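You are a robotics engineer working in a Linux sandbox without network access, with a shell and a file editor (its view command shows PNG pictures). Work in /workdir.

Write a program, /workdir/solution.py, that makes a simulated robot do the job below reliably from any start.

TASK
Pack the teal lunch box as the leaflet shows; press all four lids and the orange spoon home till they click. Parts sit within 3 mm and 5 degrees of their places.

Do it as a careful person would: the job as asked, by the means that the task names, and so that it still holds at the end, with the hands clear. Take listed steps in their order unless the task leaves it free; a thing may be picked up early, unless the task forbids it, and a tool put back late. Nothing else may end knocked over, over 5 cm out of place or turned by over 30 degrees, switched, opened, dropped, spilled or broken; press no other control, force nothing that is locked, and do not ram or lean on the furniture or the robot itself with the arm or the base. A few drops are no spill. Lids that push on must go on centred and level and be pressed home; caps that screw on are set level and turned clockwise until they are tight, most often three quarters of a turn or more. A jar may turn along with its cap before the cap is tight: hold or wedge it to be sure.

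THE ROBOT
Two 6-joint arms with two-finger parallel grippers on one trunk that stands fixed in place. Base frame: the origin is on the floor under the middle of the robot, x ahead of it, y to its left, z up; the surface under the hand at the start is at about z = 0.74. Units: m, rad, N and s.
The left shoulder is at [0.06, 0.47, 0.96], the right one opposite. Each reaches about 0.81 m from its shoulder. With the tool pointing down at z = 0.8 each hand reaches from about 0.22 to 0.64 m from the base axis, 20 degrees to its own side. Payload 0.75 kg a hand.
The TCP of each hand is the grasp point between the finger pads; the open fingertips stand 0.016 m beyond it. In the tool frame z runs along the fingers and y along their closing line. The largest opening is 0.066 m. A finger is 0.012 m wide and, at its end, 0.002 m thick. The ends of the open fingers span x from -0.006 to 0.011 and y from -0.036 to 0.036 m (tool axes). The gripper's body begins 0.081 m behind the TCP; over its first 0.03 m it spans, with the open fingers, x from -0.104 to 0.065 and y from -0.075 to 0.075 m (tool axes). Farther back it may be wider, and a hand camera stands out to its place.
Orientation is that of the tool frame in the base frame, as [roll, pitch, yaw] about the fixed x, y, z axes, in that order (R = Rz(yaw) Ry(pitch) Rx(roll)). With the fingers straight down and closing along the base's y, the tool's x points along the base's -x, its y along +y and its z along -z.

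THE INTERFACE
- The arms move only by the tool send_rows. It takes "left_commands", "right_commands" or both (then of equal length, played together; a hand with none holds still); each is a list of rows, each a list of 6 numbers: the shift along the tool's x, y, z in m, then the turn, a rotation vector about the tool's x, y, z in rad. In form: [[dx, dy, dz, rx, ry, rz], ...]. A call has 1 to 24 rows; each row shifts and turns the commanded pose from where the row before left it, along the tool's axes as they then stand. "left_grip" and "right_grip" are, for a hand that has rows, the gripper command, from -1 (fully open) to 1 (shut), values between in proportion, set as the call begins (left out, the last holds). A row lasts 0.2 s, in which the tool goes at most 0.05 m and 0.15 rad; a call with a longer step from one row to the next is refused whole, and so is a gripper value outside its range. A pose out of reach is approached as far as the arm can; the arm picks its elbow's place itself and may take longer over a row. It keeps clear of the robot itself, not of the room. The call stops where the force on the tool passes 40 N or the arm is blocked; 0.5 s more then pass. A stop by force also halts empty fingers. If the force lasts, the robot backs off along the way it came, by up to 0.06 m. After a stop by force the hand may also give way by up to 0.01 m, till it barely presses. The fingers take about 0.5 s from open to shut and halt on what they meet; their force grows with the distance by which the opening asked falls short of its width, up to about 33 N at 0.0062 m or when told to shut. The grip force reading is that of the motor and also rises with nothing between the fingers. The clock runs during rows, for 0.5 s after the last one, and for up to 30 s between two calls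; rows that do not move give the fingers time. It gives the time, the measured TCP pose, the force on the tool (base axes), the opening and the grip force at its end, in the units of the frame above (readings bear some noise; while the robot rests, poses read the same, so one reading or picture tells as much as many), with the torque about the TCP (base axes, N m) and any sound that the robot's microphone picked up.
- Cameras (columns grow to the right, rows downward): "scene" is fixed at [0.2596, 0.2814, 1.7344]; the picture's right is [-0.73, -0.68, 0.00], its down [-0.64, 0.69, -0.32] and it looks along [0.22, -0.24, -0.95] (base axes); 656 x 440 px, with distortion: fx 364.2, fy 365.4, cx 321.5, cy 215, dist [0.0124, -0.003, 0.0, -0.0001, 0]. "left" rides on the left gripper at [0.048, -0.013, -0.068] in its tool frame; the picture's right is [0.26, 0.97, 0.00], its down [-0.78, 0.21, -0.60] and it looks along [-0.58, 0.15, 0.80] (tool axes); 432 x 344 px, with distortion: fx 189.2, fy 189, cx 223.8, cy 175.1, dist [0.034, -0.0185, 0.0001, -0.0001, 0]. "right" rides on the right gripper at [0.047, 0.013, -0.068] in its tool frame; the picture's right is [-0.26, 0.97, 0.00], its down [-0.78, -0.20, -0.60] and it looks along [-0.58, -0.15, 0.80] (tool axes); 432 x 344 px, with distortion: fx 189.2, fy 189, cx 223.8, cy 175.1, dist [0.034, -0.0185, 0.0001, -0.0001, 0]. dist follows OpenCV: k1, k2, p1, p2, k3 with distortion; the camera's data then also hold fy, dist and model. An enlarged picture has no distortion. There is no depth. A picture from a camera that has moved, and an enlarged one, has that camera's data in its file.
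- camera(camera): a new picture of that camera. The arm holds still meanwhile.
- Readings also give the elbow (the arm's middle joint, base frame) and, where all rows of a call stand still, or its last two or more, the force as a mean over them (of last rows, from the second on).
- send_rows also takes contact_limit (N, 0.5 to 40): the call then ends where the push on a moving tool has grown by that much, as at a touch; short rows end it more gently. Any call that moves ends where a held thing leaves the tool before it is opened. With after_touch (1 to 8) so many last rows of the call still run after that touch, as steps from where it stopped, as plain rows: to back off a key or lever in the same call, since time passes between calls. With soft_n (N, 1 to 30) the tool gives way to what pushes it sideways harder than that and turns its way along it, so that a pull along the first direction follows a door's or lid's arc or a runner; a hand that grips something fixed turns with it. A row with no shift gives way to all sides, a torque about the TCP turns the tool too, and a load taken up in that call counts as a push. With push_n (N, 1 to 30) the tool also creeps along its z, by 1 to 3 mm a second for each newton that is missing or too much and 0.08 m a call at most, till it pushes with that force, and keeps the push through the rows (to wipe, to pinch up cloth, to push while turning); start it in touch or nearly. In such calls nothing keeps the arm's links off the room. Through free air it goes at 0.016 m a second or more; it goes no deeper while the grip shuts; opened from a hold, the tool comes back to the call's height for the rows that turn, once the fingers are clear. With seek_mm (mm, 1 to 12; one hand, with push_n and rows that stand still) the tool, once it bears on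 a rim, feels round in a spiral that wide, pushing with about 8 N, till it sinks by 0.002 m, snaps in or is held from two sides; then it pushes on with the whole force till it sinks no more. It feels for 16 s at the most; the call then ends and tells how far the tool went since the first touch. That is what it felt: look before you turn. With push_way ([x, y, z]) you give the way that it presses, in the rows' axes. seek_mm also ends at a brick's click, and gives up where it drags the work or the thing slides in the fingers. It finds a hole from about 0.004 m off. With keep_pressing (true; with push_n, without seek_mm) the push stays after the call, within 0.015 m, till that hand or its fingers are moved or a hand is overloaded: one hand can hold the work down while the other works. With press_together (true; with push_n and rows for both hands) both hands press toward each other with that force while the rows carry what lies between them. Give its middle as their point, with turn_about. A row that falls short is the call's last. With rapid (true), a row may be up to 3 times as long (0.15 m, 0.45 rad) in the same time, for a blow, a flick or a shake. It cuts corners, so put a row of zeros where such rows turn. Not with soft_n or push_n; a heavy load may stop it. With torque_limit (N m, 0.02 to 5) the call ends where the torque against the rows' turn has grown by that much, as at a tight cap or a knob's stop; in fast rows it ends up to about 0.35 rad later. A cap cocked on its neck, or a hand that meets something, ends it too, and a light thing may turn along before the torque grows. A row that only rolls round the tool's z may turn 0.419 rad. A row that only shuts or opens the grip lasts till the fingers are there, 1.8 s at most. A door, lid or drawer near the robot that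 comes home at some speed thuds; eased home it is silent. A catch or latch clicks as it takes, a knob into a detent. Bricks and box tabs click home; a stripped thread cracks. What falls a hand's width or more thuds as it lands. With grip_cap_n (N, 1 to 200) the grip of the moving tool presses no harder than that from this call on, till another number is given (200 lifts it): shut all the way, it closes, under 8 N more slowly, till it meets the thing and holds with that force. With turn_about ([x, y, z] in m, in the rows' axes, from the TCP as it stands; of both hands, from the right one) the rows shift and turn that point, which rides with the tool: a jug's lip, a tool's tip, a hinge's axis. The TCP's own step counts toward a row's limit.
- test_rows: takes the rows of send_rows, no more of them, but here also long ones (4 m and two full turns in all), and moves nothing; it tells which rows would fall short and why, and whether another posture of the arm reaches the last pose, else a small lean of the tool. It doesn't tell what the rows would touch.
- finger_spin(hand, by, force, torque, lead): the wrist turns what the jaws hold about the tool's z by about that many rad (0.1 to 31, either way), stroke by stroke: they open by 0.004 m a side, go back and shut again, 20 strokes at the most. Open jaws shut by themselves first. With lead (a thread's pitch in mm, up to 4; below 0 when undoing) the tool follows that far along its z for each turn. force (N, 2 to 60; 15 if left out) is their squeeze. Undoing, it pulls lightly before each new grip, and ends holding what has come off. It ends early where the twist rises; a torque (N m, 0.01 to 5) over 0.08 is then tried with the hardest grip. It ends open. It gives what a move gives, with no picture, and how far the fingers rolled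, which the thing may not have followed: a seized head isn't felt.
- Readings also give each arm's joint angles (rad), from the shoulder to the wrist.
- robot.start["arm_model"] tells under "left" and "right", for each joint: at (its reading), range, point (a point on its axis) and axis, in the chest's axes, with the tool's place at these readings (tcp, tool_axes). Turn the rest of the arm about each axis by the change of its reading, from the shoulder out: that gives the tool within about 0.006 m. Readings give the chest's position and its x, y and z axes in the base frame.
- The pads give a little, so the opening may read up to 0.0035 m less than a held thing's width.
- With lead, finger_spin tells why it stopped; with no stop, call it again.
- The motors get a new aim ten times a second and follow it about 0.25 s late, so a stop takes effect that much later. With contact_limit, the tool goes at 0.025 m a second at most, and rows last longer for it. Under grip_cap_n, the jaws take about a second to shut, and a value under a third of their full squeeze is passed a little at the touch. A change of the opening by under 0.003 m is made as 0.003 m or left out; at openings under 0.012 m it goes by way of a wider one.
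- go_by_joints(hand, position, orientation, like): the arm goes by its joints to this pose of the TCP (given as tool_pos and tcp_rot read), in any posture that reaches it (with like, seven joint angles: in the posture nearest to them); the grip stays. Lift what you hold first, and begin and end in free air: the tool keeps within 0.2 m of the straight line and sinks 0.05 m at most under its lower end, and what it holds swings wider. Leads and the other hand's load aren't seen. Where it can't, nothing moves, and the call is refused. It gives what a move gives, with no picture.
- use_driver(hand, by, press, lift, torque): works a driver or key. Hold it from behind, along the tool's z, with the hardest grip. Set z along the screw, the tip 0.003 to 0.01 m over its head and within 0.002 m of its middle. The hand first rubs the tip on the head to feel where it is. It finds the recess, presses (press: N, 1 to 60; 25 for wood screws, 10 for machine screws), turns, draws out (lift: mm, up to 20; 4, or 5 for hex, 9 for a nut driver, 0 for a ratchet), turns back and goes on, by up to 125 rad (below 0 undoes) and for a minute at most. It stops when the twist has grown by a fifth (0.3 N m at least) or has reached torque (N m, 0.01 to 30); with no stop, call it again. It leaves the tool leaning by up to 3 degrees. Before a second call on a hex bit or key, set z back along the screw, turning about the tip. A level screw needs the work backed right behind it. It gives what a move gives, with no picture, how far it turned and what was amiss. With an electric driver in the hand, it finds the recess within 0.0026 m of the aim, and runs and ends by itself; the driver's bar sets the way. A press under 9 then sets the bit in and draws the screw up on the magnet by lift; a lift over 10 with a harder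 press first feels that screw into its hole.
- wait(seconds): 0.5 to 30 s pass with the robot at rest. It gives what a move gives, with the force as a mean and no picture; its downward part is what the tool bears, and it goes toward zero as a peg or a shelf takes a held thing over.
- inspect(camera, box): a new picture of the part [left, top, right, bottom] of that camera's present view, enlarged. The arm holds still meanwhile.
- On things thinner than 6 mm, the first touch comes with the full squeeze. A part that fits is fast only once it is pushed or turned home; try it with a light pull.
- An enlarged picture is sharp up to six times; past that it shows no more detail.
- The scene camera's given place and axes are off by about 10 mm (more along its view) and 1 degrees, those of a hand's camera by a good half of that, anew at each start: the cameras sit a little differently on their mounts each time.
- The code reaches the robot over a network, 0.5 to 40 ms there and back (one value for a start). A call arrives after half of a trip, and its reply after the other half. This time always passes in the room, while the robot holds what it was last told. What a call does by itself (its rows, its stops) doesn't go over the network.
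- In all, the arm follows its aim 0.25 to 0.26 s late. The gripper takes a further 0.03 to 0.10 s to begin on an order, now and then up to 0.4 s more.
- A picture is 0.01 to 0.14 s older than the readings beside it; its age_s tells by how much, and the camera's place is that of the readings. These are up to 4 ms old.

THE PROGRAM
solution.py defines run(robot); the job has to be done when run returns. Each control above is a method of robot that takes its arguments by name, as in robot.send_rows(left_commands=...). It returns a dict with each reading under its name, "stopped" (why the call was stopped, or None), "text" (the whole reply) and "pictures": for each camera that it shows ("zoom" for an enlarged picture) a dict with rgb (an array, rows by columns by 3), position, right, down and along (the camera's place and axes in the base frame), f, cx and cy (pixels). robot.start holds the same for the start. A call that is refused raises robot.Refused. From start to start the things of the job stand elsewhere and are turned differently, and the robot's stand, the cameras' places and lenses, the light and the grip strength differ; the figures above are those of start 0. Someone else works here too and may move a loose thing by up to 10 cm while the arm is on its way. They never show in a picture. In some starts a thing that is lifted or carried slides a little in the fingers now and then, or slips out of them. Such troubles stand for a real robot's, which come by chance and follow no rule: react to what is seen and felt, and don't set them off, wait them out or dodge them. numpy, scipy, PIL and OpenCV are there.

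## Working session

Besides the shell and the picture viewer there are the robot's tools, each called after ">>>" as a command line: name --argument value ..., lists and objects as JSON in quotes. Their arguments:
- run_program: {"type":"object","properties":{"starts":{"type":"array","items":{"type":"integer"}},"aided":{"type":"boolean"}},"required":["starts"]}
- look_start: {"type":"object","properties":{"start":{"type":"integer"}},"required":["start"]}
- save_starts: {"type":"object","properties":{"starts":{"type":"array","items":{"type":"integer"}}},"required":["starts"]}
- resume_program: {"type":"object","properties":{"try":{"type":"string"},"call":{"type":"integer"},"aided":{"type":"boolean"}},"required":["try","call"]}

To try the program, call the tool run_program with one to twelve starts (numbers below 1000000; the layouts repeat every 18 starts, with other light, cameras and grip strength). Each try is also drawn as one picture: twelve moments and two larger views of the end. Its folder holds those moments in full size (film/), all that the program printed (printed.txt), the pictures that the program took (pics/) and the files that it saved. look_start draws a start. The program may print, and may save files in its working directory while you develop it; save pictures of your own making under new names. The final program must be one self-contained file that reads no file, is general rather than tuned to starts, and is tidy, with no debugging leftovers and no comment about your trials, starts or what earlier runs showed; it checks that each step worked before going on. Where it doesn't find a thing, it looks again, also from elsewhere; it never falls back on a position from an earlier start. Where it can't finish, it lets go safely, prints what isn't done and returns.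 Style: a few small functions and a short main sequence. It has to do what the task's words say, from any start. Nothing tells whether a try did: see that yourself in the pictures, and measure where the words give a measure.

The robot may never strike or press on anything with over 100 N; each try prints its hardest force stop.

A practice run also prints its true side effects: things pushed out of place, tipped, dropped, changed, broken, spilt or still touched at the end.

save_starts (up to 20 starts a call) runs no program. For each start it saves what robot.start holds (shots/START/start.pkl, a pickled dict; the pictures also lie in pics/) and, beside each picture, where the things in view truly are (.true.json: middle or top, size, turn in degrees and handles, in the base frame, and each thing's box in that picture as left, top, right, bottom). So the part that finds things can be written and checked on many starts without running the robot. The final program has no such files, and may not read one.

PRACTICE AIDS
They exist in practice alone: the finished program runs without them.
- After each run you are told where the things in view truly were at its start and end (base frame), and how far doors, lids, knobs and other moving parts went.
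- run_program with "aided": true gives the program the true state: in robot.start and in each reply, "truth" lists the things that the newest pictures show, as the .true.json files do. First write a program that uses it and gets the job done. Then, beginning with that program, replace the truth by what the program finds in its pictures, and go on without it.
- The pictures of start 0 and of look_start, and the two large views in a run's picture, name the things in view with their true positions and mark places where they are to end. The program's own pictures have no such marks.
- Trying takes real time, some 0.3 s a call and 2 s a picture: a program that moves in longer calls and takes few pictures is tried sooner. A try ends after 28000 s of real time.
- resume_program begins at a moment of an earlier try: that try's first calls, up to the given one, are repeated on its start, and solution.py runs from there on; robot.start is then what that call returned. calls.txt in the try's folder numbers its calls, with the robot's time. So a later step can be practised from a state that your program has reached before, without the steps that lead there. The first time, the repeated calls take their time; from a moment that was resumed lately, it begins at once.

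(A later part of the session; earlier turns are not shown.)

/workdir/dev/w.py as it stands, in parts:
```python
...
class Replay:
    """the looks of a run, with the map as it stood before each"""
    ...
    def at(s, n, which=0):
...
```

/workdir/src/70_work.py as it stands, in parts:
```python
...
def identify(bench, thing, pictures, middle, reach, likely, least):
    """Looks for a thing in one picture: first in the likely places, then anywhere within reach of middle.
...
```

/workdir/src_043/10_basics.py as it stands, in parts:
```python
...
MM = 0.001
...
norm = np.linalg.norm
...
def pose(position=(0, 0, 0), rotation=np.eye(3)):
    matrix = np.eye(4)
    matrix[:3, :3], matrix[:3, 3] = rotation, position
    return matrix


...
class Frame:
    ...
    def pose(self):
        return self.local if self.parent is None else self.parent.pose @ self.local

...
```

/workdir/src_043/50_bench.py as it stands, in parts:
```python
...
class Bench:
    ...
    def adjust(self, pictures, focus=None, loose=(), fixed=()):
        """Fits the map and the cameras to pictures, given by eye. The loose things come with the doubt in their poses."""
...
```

```bash
cd /workdir && cat dev/t_search.py; cat src/30_vision.py
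```

```text
from w import *
import w
def patch(gain):
    def lk(self, colour, x, y):
        if colour not in self.maps:
            m = likeness(self.rgb, colour)
            if colour == 'foil':
                br = np.log(self.rgb[..., 1] + 8); m = m + gain * (br - np.median(br))
            self.maps[colour] = m.astype(np.float32).ravel()
        column, row = (np.clip(value + 0.5, 0, size - 1).astype(np.int32) for value, size in zip((x, y), self.size))
        return self.maps[colour].take(row * self.size[0] + column)
    Picture.likeness = lk
def probe(R, n, k, reach=0.13, gains=(0, 1, 1.5, 2.5), middle=None):
    b, jobs, P, f, l = R.at(n, 0)
    t = jobs[k].thing; middle = np.r_[t.pose[:2,3], TABLE] if middle is None else middle
    if t.parent: t.attach(None)
    t.found = False
    M = b.adjust(P)
    h, p = next(iter(P.items()))
    box = [x for x in w.TAP.truth if x['name'] == b.box.name]
    shift = b.box.pose[:2,3] - box[0]['centre'][:2] if box else 0
    T = np.array([x['centre'][:2] for x in w.TAP.truth if x['name'] == t.name]) + shift
    out = []
    for gain in gains:
        patch(gain); p.maps = {}
        C = b.candidates(t, p, middle, reach); g = Guess({h.tool: FIXED}); keep = t.local
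        b.choose(t, P, C, ROUGH + t.askew, 0)
        e = T - t.pose[:2,3]; e = e[norm(e, axis=1).argmin()]
        out.append(f'g{gain}: err {norm(e)/MM:5.1f} cl {t.clarity:.2f}')
        t.found = False; g.undo(); t.local = keep
    print(n, ' | '.join(out))
def searches(R):
    """looks in which a burrito is not found"""
    for e in R.S:
        st = e[-1]
        for k in (9, 10):
            i = [i for i, nm in enumerate(st['names']) if nm == 'foil burrito'][k - 9]
            if not st['frames'][i][2] and e[2] == ['left'] and e[3] is None and e[0] > 100: yield e[0], k


# ---------------------------------------------------------------- fitting shapes to pictures

HUES = {  # each colour's range, as a stretch in the plane of warmth and greenness
    "green": (0.2 + 0.55j, 0.95 + 0.68j), "red": (0.85 - 0.28j, 2.1 - 0.4j), "yellow": (1.35 + 0.45j, 2.6 + 0.95j),
    "orange": (1.35 + 0.14j, 2.6 + 0.3j), "wood": (0.6 + 0.08j, 1.1 + 0.15j), "foil": (0.02j, 0.3 + 0.05j),
}
FOIL_GRAIN = 2 * MM  # how ragged the edge of crumpled foil looks
DETAILS = "any", "lit", "sheen"  # the colours of faint edges, which are looked for only once the rest fits
CHANCE = np.random.default_rng(0)

Outline = namedtuple("Outline", "body piece points normals grain")


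def likeness(rgb, colour):
    """A measure that is higher by one or more on a thing of this colour than beside it."""
    red, green, blue = np.moveaxis(np.log(rgb + 8), -1, 0)
    if colour in ("bright", "lit"):
        return 8 * green
    if colour == "sheen":
        return 3 * green
    if colour == "dark":
        return -3 * np.maximum(red, np.maximum(green, blue))
    if colour == "teal":
        return 4.5 * np.minimum(green - red, 0.6)
    if colour == "blue":
        return 5 * np.minimum(blue - green, 0.4)
    if colour == "cream":
        return 2.5 * red + 5 * np.minimum(red - blue, 0.45)
    start, end = HUES[colour]
    hue = red - blue + 1j * (green - (red + blue) / 2) - start
    return -2 * np.log(np.abs(hue - (hue / (end - start)).real.clip(0, 1) * (end - start)) + 0.15)


class Picture:
    """An undistorted picture and the frame of the camera that took it."""

    def __init__(self, data, camera):
        self.rgb = cv2.GaussianBlur(data["rgb"].astype(np.float32), (0, 0), 0.7)
        self.f, self.centre, self.camera = data["f"], np.array([data["cx"], data["cy"]]), camera
        self.size = np.array(self.rgb.shape[1::-1])
        self.maps = {}

    def project(self, points):
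        local = apply(inv(self.camera.pose), points)
        depth = np.maximum(local[..., 2], 5 * MM)
        return local[..., :2] / depth[..., None] * self.f + self.centre, depth

    def contains(self, pixels):
        return ((pixels > 3) & (pixels < self.size - 4)).all(-1)

    def likeness(self, colour, x, y):
        if colour not in self.maps:
            self.maps[colour] = likeness(self.rgb, colour).astype(np.float32).ravel()
        column, row = (np.clip(value + 0.5, 0, size - 1).astype(np.int32) for value, size in zip((x, y), self.size))
        return self.maps[colour].take(row * self.size[0] + column)


def outline(picture, body, piece, spacing):
    """Points along a piece's outline, in the body's frame, with their outward normals in the picture."""
    place = body.pose
    points = piece.cut(apply(inv(picture.camera.pose) @ place, piece.points)[:, 2] - 25 * MM)
    if len(points) < 3:
        return Outline(body, piece, points[:0], points[:0, :2], 1)
    pixels, depth = picture.project(apply(place, points))
    first = piece.corners(pixels)
    second = np.roll(first, -1)
    steps = pixels[second] - pixels[first]
    lengths = norm(steps, axis=1).clip(1e-9, 3000)
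    lengths *= np.sqrt(50 / lengths).clip(0.5, 1)  # a long edge tells little more than a short one
    ends = np.cumsum(lengths)
    along = np.arange(spacing / 2, ends[-1], spacing)
    side = np.searchsorted(ends, along)
    a, b, share = first[side], second[side], 1 - (ends[side] - along) / lengths[side]
    share = (share * depth[a] / (share * depth[a] + (1 - share) * depth[b]))[:, None]
    normals = steps[side][:, ::-1] * (1, -1) / norm(steps[side], axis=1)[:, None]
    grain = max(1, FOIL_GRAIN * picture.f / depth.mean()) if piece.colour == "foil" else 1
    samples = (1 - share) * points[a] + share * points[b]
    keep = samples[:, 2] > piece.floor
    if piece.colour in ("bright", "lit"):  # a top is brighter than its wall where that is in sight, and elsewhere may be lit
        rays, ways = samples - apply(inv(place), picture.camera.pose[:3, 3]), points[b] - points[a]
        keep = (np.cross(ways, rays)[:, 2] < -0.1 * norm(ways, axis=1) * norm(rays, axis=1)) == (piece.colour == "bright")
    return Outline(body, piece, samples[keep], normals[keep], grain)


def trace(picture, bodies, scene, fine=False, spacing=5, crop=True):
    """The outlines of bodies, as far as the scene leaves them in sight."""
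    lines = [outline(picture, body, piece, spacing) for body in bodies for piece in body.pieces
             if piece.colour and (fine or piece.colour not in DETAILS)]
    world = np.vstack([np.zeros((0, 3))] + [apply(line.body.pose, line.points) for line in lines])
    seen = picture.contains(picture.project(world)[0]) | (not crop)
    owners = np.array([id(line.body) for line in lines for _ in line.points])
    for body in scene:
        back = inv(body.pose)
        eye, local = apply(back, picture.camera.pose[:3, 3]), apply(back, world)
        for piece in body.pieces:
            if piece.planes is not None:
                seen[seen] = ~piece.hides(eye, local[seen], owners[seen] != id(body))
    keeps = np.split(seen, np.cumsum([len(line.points) for line in lines]))
    return [line._replace(points=line.points[keep], normals=line.normals[keep]) for line, keep in zip(lines, keeps) if keep.any()]


def tint(picture, body):
    """How much the inside of a body's outline speaks for or against it by its colour, from about -1 to 1."""
    piece = body.pieces[-1]
    x, y = picture.project(apply(body.pose, 0.7 * piece.points + 0.3 * piece.middle))[0].T
    if piece.colour == "blue":
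        return picture.likeness("blue", x, y).mean() / 2
    return picture.likeness(piece.colour, x, y).mean() - 2.5 if piece.colour in HUES else 0


def contrast(picture, lines, shifts, margin, count):
    """For each shift of the lines, the share of about count of their points that lie within margin of a fitting edge."""
    back = inv(picture.camera.pose)
    every = max(1, sum(len(line.points) for line in lines) // count)
    total, used, first = np.zeros(len(shifts)), 0, 0
    for line in lines:
        points, normals = line.points[first::every], line.normals[first::every].astype(np.float32)
        first = (first - len(line.points)) % every
        local = apply(back @ line.body.pose, points).astype(np.float32)
        x, y, z = (a[:, None] + b for a, b in zip((shifts @ back[:3, :3].T).astype(np.float32).T, local.T))
        scale = np.float32(picture.f) / np.maximum(z, 0.02)
        x, y = x * scale + np.float32(picture.centre[0]), y * scale + np.float32(picture.centre[1])
        dx, dy = normals.T * np.float32(margin * line.grain)
        cues = {"foil": 1, "sheen": 0.35} if line.piece.colour == "foil" else {line.piece.colour: 1}  # shadows are grey too
        fall = sum(k * weight * picture.likeness(cue, x - k * dx, y - k * dy) for cue, weight in cues.items() for k in (1, -1))
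        total, used = total + np.clip(fall, -0.3, 1).sum(1), used + len(points)
    return total / max(used, 1)


def best_shifts(sights, shifts, margin, usual=np.inf):
    """The shifts that lay lines best on pictures, with their scores, best first. A sight is a picture, lines and a sign."""
    def score(width, count):
        sizes = [np.sqrt(sum(len(line.points) for line in lines)) for _, lines, _ in sights]
        shares = sum(size * contrast(picture, lines, sign * shifts, width, count + 2 * len(lines))
                     for size, (picture, lines, sign) in zip(sizes, sights))
        return shares / max(sum(sizes), 1) - 0.03 * (norm(shifts, axis=1) / usual) ** 2
    shifts = shifts[np.argsort(-score(margin, 12))[:60 + len(shifts) // 30]]
    scores = (score(margin, 130) + 0.3 * score(margin / 2, 130)) / 1.3
    order = np.argsort(-scores)
    return shifts[order], scores[order]


def find_edges(picture, line, reach):
    """For each point of a line, how many pixels outside it the three likeliest edges lie, and how clear they are (0 to 1)."""
    pixels, normals = picture.project(apply(line.body.pose, line.points))[0], line.normals * line.grain
    steps = np.arange(-reach - 3.5, reach + 3.6, 0.5)
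    ray = pixels[:, None] + steps[:, None] * normals[:, None]
    profile = sum(cv2.remap(picture.rgb, (ray + aside * normals[:, None, ::-1] * (1, -1)).astype(np.float32), None,
                            cv2.INTER_LINEAR, borderMode=cv2.BORDER_REPLICATE) for aside in (-1.5, 0, 1.5)) / 3
    slope = norm(profile[:, 8:-4] - profile[:, 4:-8], axis=2) / (profile[:, 6:-6].max(2) + 40)
    fall = np.ones_like(slope)
    if line.piece.colour != "any":
        like = likeness(profile, line.piece.colour)
        fall = np.clip(like[:, 2:-10] - like[:, 10:-2], 0, 1)
        if line.piece.colour == "foil":
            slope = np.maximum(like[:, 4:-8] - like[:, 8:-4], 0) / 6
    low, top, high, fall = slope[:, :-2], slope[:, 1:-1], slope[:, 2:], fall[:, 1:-1]
    clarity = np.minimum(top / 0.1, 1) * np.clip(2 * fall - 0.3, 0, 1)
    clarity *= (top >= low) & (top > high) & (clarity > 0.3)
    shifts = steps[7:-7] + 0.25 * np.clip((high - low) / np.maximum(2 * top - low - high, 1e-6), -1, 1)
    best = np.argsort(-clarity * np.sqrt(top) * np.exp(-0.5 * (steps[7:-7] / reach) ** 2))[:, :3]
    return np.take_along_axis(shifts, best, 1), np.take_along_axis(clarity, best, 1)


def sensitivity(picture, line):
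    """By how many pixels a line's points move outward as they shift and turn about the origin."""
    world, normals = apply(line.body.pose, line.points), line.normals / line.grain
    pixels, depth = picture.project(world)
    slope = np.c_[normals * picture.f, -((pixels - picture.centre) * normals).sum(1)] / depth[:, None]
    slope = slope @ picture.camera.pose[:3, :3].T
    return np.c_[slope, np.cross(world, slope)]


def lever(frame):
    """The shift and turn about the origin that a small step of a frame amounts to."""
    axes = frame.parent.pose[:3, :3] if frame.parent else np.eye(3)
    return np.block([[axes, np.cross(frame.pose[:3, 3], axes, axis=0)], [np.zeros((3, 3)), axes]])


@dataclass
class Match:
    """How an outline agrees with pictures: the hits among the count of its main points, and the same with its details."""
    hits: int = 0
    count: int = 0
    all_hits: int = 0
    all_count: int = 0

    def __add__(self, other):
        return Match(*np.add(astuple(self), astuple(other)))

    @property
    def share(self):
        return max(self.hits / (self.count + 4), 0.9 * self.all_hits / (self.all_count + 4))

    @property
    def merit(self):
        return 1.5 * self.all_hits - 0.5 * self.all_count


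def total(matches, bodies):
    return sum((matches[body] for body in bodies if body in matches), Match())


class Guess:
    """Frames that may be moved, each with how far off its present pose may be. Steps count in these spreads."""

    def __init__(self, spreads):
        self.frames, self.spreads = list(spreads), np.array(list(spreads.values()))
        self.poses = self.present()

    def offsets(self):
        steps = [offset(first, frame.local) for first, frame in zip(self.poses, self.frames)]
        return (steps / np.maximum(self.spreads, 1e-9) * (self.spreads > 0)).ravel()

    def slopes(self, sights):
        """By how many pixels the points of lines in pictures move outward with each step."""
        levers = [lever(frame) * spreads for frame, spreads in zip(self.frames, self.spreads)]
        return np.vstack([sensitivity(picture, line) @ np.hstack([
            ((frame in line.body.chain()) - (frame in picture.camera.chain())) * matrix
            for frame, matrix in zip(self.frames, levers)]) for picture, line in sights])

    def move(self, steps):
        for frame, step in zip(self.frames, steps.reshape(-1, 6) * self.spreads):
            frame.local = moved(frame.local, step)

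    def present(self):
        return [frame.local for frame in self.frames]

    def restore(self, poses):
        for frame, local in zip(self.frames, poses):
            frame.local = local

    def undo(self):
        self.restore(self.poses)


def surprise(offsets):
    """How many points on edges it takes to make such offsets believable. Large ones do happen, as when a thing slips."""
    return 8 * np.log1p(offsets ** 2 / 4).sum(-1)


def settle(slopes, edges, clarity, offsets, trials, scales):
    """Draws each trial step toward the edges that are near it. Gives the best one, and its stiffness."""
    for scale in scales:
        misses = edges - (trials @ slopes.T)[..., None]
        weights = clarity / (1 + (misses / scale) ** 2) ** 2 / max(1, scale) ** 2
        weights *= weights == weights.max(-1, keepdims=True)
        springs = 1.5 / (1 + (offsets + trials) ** 2 / 4)
        stiffness = (slopes.T * weights.sum(-1)[:, None]) @ slopes + springs[:, None] * np.eye(len(offsets))
        pull = (weights * misses).sum(-1) @ slopes - springs * (offsets + trials)
        trials = trials + np.linalg.solve(stiffness, pull[..., None])[..., 0]
    gains = (clarity / (1 + (edges - (trials @ slopes.T)[..., None]) ** 2)).max(-1).sum(-1)
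    best = (gains - surprise(offsets + trials)).argmax()
    return trials[best], stiffness[best]


def search(slopes, edges, clarity, offsets, scales, leaps):
    """The step that lays most points on edges. In a leap, points that lie on none are tried on those around them."""
    step, stiffness = settle(slopes, edges, clarity, offsets, np.zeros((1, len(offsets))), scales)
    for _ in range(leaps):
        misses = edges - (slopes @ step)[:, None]
        ways = np.linalg.solve(stiffness, slopes.T).T
        play = (ways * slopes).sum(1, keepdims=True) + 0.001
        odds = np.cumsum(clarity * np.sqrt(play.clip(max=4)) * ((np.abs(misses) < 1.3) * clarity == 0).all(1, keepdims=True))
        rows, which = np.unravel_index(np.searchsorted(odds, odds[-1] * CHANCE.random(24)), edges.shape)
        ways = ways[rows] / play[rows] * misses[rows, which, None]
        step, stiffness = settle(slopes, edges, clarity, offsets, step + np.vstack([0 * step, ways]), (3, 2, 1.4, 1))
    return step


def fit(pictures, bodies, scene, guess, rounds=((6, 0), (4, 0), (2, 0), (2, 0))):
    """Moves the frames of a guess till the bodies fit the pictures, and tells how well each body then matches.

    Each round has a reach in pixels and a number of leaps.
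    """
    matches = {body: Match() for body in bodies}
    for reach, leaps in rounds:
        sights = [(picture, line) for picture in pictures for line in trace(picture, bodies, scene, fine=reach <= 10)]
        if not sights:
            return matches
        edges, clarity = map(np.vstack, zip(*(find_edges(*sight, reach) for sight in sights)))
        slopes, offsets = guess.slopes(sights), guess.offsets()
        step, used = -offsets, slopes.any(0)
        step[used] = search(slopes[:, used], edges, clarity, offsets[used], min(reach, 8) * np.array([0.6, 0.4, 0.3]), leaps)
        guess.move(step)
    hits = ((np.abs(edges - (slopes @ step)[:, None]) < 1.3) & (clarity > 0)).any(1)
    for (_, line), good in zip(sights, np.split(hits, np.cumsum([len(line.points) for _, line in sights]))):
        main = line.piece.colour not in DETAILS
        matches[line.body] += Match(main * good.sum(), main * len(good), good.sum(), len(good))
    return matches
```

```bash
cd /workdir && cat > dev/t_survey.py <<'EOF'
from w import *
import w
for s in map(int, sys.argv[1:]):
    R = Replay(f'043_start{s}')
    e = next(e for e in R.S if 'surroundings' in e[-1]['names'] and e[2] == ['left'])
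    b, jobs, P, f, l = R.at(e[0], 0)
    things = [j.thing for j in jobs if j.hand is b.left]; middle = b.trays[0].pose[:3, 3]
    b.adjust(P)
    for least in (np.inf, 0.55):
        for t in sorted(things, key=lambda t: -t.clarity):
            if not t.found: identify(b, t, P, middle, 0.18, (), least)
    box = [x for x in w.TAP.truth if x['name'] == b.box.name]
    out = []
    for t in things:
        T = np.array([x['centre'][:2] for x in w.TAP.truth if x['name'] == t.name])
        err = norm(T - t.pose[:2, 3], axis=1).min() / MM if len(T) else -1
        out.append(f'{t.name[:6]}:{t.clarity:.2f}/{err:.0f}' + ('' if t.found else '!'))
    print(s, ' '.join(out), flush=True)
EOF
(./p dev/t_survey.py 148 149 150 151 152 153 > /tmp/a.txt 2>&1 &) ; ./p dev/t_survey.py 154 155 156 157 158 159; sleep 3; cat /tmp/a.txt; cat p
```

```text
#!/bin/bash
# runs python from stdin with dev/v.py loaded; removes the old picture first
cd /workdir; rm -f pics/a.png; { echo "import sys; sys.path.insert(0,'/workdir/dev')"; cat; } > /tmp/a$$.py; OMP_NUM_THREADS=1 python3 /tmp/a$$.py; rm /tmp/a$$.py
```

```bash
cd /workdir && export OMP_NUM_THREADS=1; (cd dev; python3 t_survey.py 148 149 150 151 152 153 > /tmp/a.txt 2>&1 &) ; (cd dev; timeout 200 python3 t_survey.py 154 155 156 157 158 159); sleep 3; cat /tmp/a.txt
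```

```text
154 green :0.00/597! red sa:0.00/647! yellow:0.00/617! green :0.00/539! red po:0.00/515! yellow:0.00/572! foil b:0.17/420! foil b:0.17/420! blue i:0.00/349! mandar:0.00/436!
155 green :0.00/599! red sa:0.00/665! yellow:0.00/626! green :0.00/551! red po:0.00/520! yellow:0.00/591! foil b:0.32/446! foil b:0.32/446! blue i:0.24/369! mandar:0.00/445!
156 green :0.00/619! red sa:0.00/690! yellow:0.00/650! green :0.00/578! red po:0.00/542! yellow:0.00/622! foil b:0.70/171 foil b:0.17/448! blue i:0.41/398! mandar:0.00/471!
157 green :0.00/691! red sa:0.00/768! yellow:0.00/727! green :0.00/656! red po:0.00/616! yellow:0.00/703! foil b:0.27/564! foil b:0.27/564! blue i:0.07/496! mandar:0.00/549!
158 green :0.00/591! red sa:0.00/671! yellow:0.00/637! green :0.00/561! red po:0.00/530! yellow:0.00/600! foil b:0.37/454! foil b:0.37/454! blue i:0.00/378! mandar:0.00/455!
159 green :0.00/587! red sa:0.00/658! yellow:0.00/612! green :0.00/535! red po:0.00/508! yellow:0.00/571! foil b:0.19/385! foil b:0.19/385! blue i:0.00/351! mandar:0.00/430!
148 green :-0.19/678! red sa:0.00/764! yellow:0.00/702! green :0.00/636! red po:0.00/590! yellow:0.00/687! foil b:0.32/559! foil b:0.32/559! blue i:0.13/465! mandar:0.00/528!
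149 green :0.00/647! red sa:0.00/705! yellow:0.00/672! green :0.00/596! red po:0.00/567! yellow:0.00/633! foil b:0.55/491! foil b:0.55/491! blue i:0.34/430! mandar:0.00/491!
150 green :0.00/612! red sa:0.00/662! yellow:0.00/626! green :0.00/551! red po:0.00/520! yellow:0.00/591! foil b:0.37/427! foil b:0.37/427! blue i:0.00/369! mandar:0.00/445!
151 green :0.00/599! red sa:0.00/650! yellow:0.00/620! green :0.00/542! red po:0.00/518! yellow:0.00/576! foil b:0.46/422! foil b:0.46/422! blue i:0.26/352! mandar:0.00/440!
152 green :-0.01/685! red sa:0.00/748! yellow:0.00/707! green :0.00/636! red po:0.00/598! yellow:0.00/681! foil b:0.56/209 foil b:0.28/506! blue i:0.00/458! mandar:0.00/529!
153 green :-0.00/602! red sa:0.00/665! yellow:0.00/630! green :0.15/555! red po:0.66/14 yellow:0.00/594! foil b:0.50/418! foil b:0.50/418! blue i:0.43/373! mandar:0.00/450!
```

```bash
cd /workdir && export OMP_NUM_THREADS=1; sed -i "s/and e\[2\] == \['left'\])/and e[2] == ['left'] and e[3] is None)/" dev/t_survey.py; (cd dev; python3 t_survey.py 148 149 150 151 152 153 > /tmp/a.txt 2>&1 &) ; (cd dev; timeout 200 python3 t_survey.py 154 155 156 157 158 159); sleep 3; cat /tmp/a.txt
```

```text
154 green :0.83/20 red sa:0.87/17 yellow:0.83/19 green :0.89/19 red po:0.95/20 yellow:0.90/18 foil b:0.80/20 foil b:0.88/20 blue i:0.77/22 mandar:0.69/20
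155 green :0.75/2 red sa:0.85/3 yellow:0.83/3 green :0.94/2 red po:0.87/2 yellow:0.91/2 foil b:0.93/3 foil b:0.67/3 blue i:0.86/3 mandar:0.79/2
156 green :0.80/11 red sa:0.86/11 yellow:0.86/11 green :0.95/10 red po:0.78/11 yellow:0.91/11 foil b:1.02/8 foil b:0.70/9 blue i:0.86/8 mandar:0.74/9
157 green :0.82/7 red sa:0.86/7 yellow:0.93/7 green :0.92/6 red po:0.84/7 yellow:0.88/5 foil b:0.82/5 foil b:0.72/5 blue i:0.88/6 mandar:0.80/5
158 green :0.80/15 red sa:0.86/13 yellow:0.84/13 green :0.87/13 red po:0.93/14 yellow:0.94/12 foil b:0.75/11 foil b:0.80/11 blue i:0.79/13 mandar:0.70/13
159 green :0.76/22 red sa:0.88/19 yellow:0.83/22 green :0.93/21 red po:0.94/21 yellow:0.94/20 foil b:0.71/23 foil b:0.75/23 blue i:0.81/22 mandar:0.74/23
148 green :0.80/23 red sa:0.87/21 yellow:0.85/22 green :0.90/19 red po:0.78/20 yellow:0.90/18 foil b:0.77/15 foil b:0.74/16 blue i:0.97/18 mandar:0.78/19
149 green :0.83/7 red sa:0.85/6 yellow:0.88/5 green :0.94/4 red po:0.81/4 yellow:0.90/4 foil b:0.92/3 foil b:0.88/2 blue i:0.91/2 mandar:0.77/4
150 green :0.79/16 red sa:0.88/15 yellow:0.80/15 green :0.83/14 red po:0.84/14 yellow:0.94/14 foil b:0.71/13 foil b:0.68/12 blue i:0.71/13 mandar:0.72/14
151 green :0.78/20 red sa:0.83/20 yellow:0.86/18 green :0.95/18 red po:0.85/19 yellow:0.85/19 foil b:0.88/20 foil b:0.83/19 blue i:0.81/20 mandar:0.68/19
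152 green :0.88/26 red sa:0.83/26 yellow:0.84/26 green :0.97/27 red po:0.87/27 yellow:0.89/26 foil b:0.68/27 foil b:0.61/27 blue i:0.79/28 mandar:0.74/27
153 green :0.85/17 red sa:0.87/16 yellow:0.82/16 green :0.95/14 red po:0.94/14 yellow:0.91/14 foil b:0.72/9 foil b:0.65/10 blue i:0.91/10 mandar:0.76/11
```

```bash
cd /workdir && cat src/*.py > solution.py && python3 -m py_compile solution.py && cp -r src src_044 && python3 -m pyflakes solution.py 2>&1 | head; awk 'length > 132' solution.py | wc -l; grep -n "print(\|open(" solution.py
```

```text
python3.13: No module named pyflakes
0
1969:            print(f"{job.thing.name}: {trouble}")
2082:        print(f"Giving up: {trouble}.")
2091:    print("Not done: " + ", ".join(undone) if undone else "The lunch box is packed and closed.")
```

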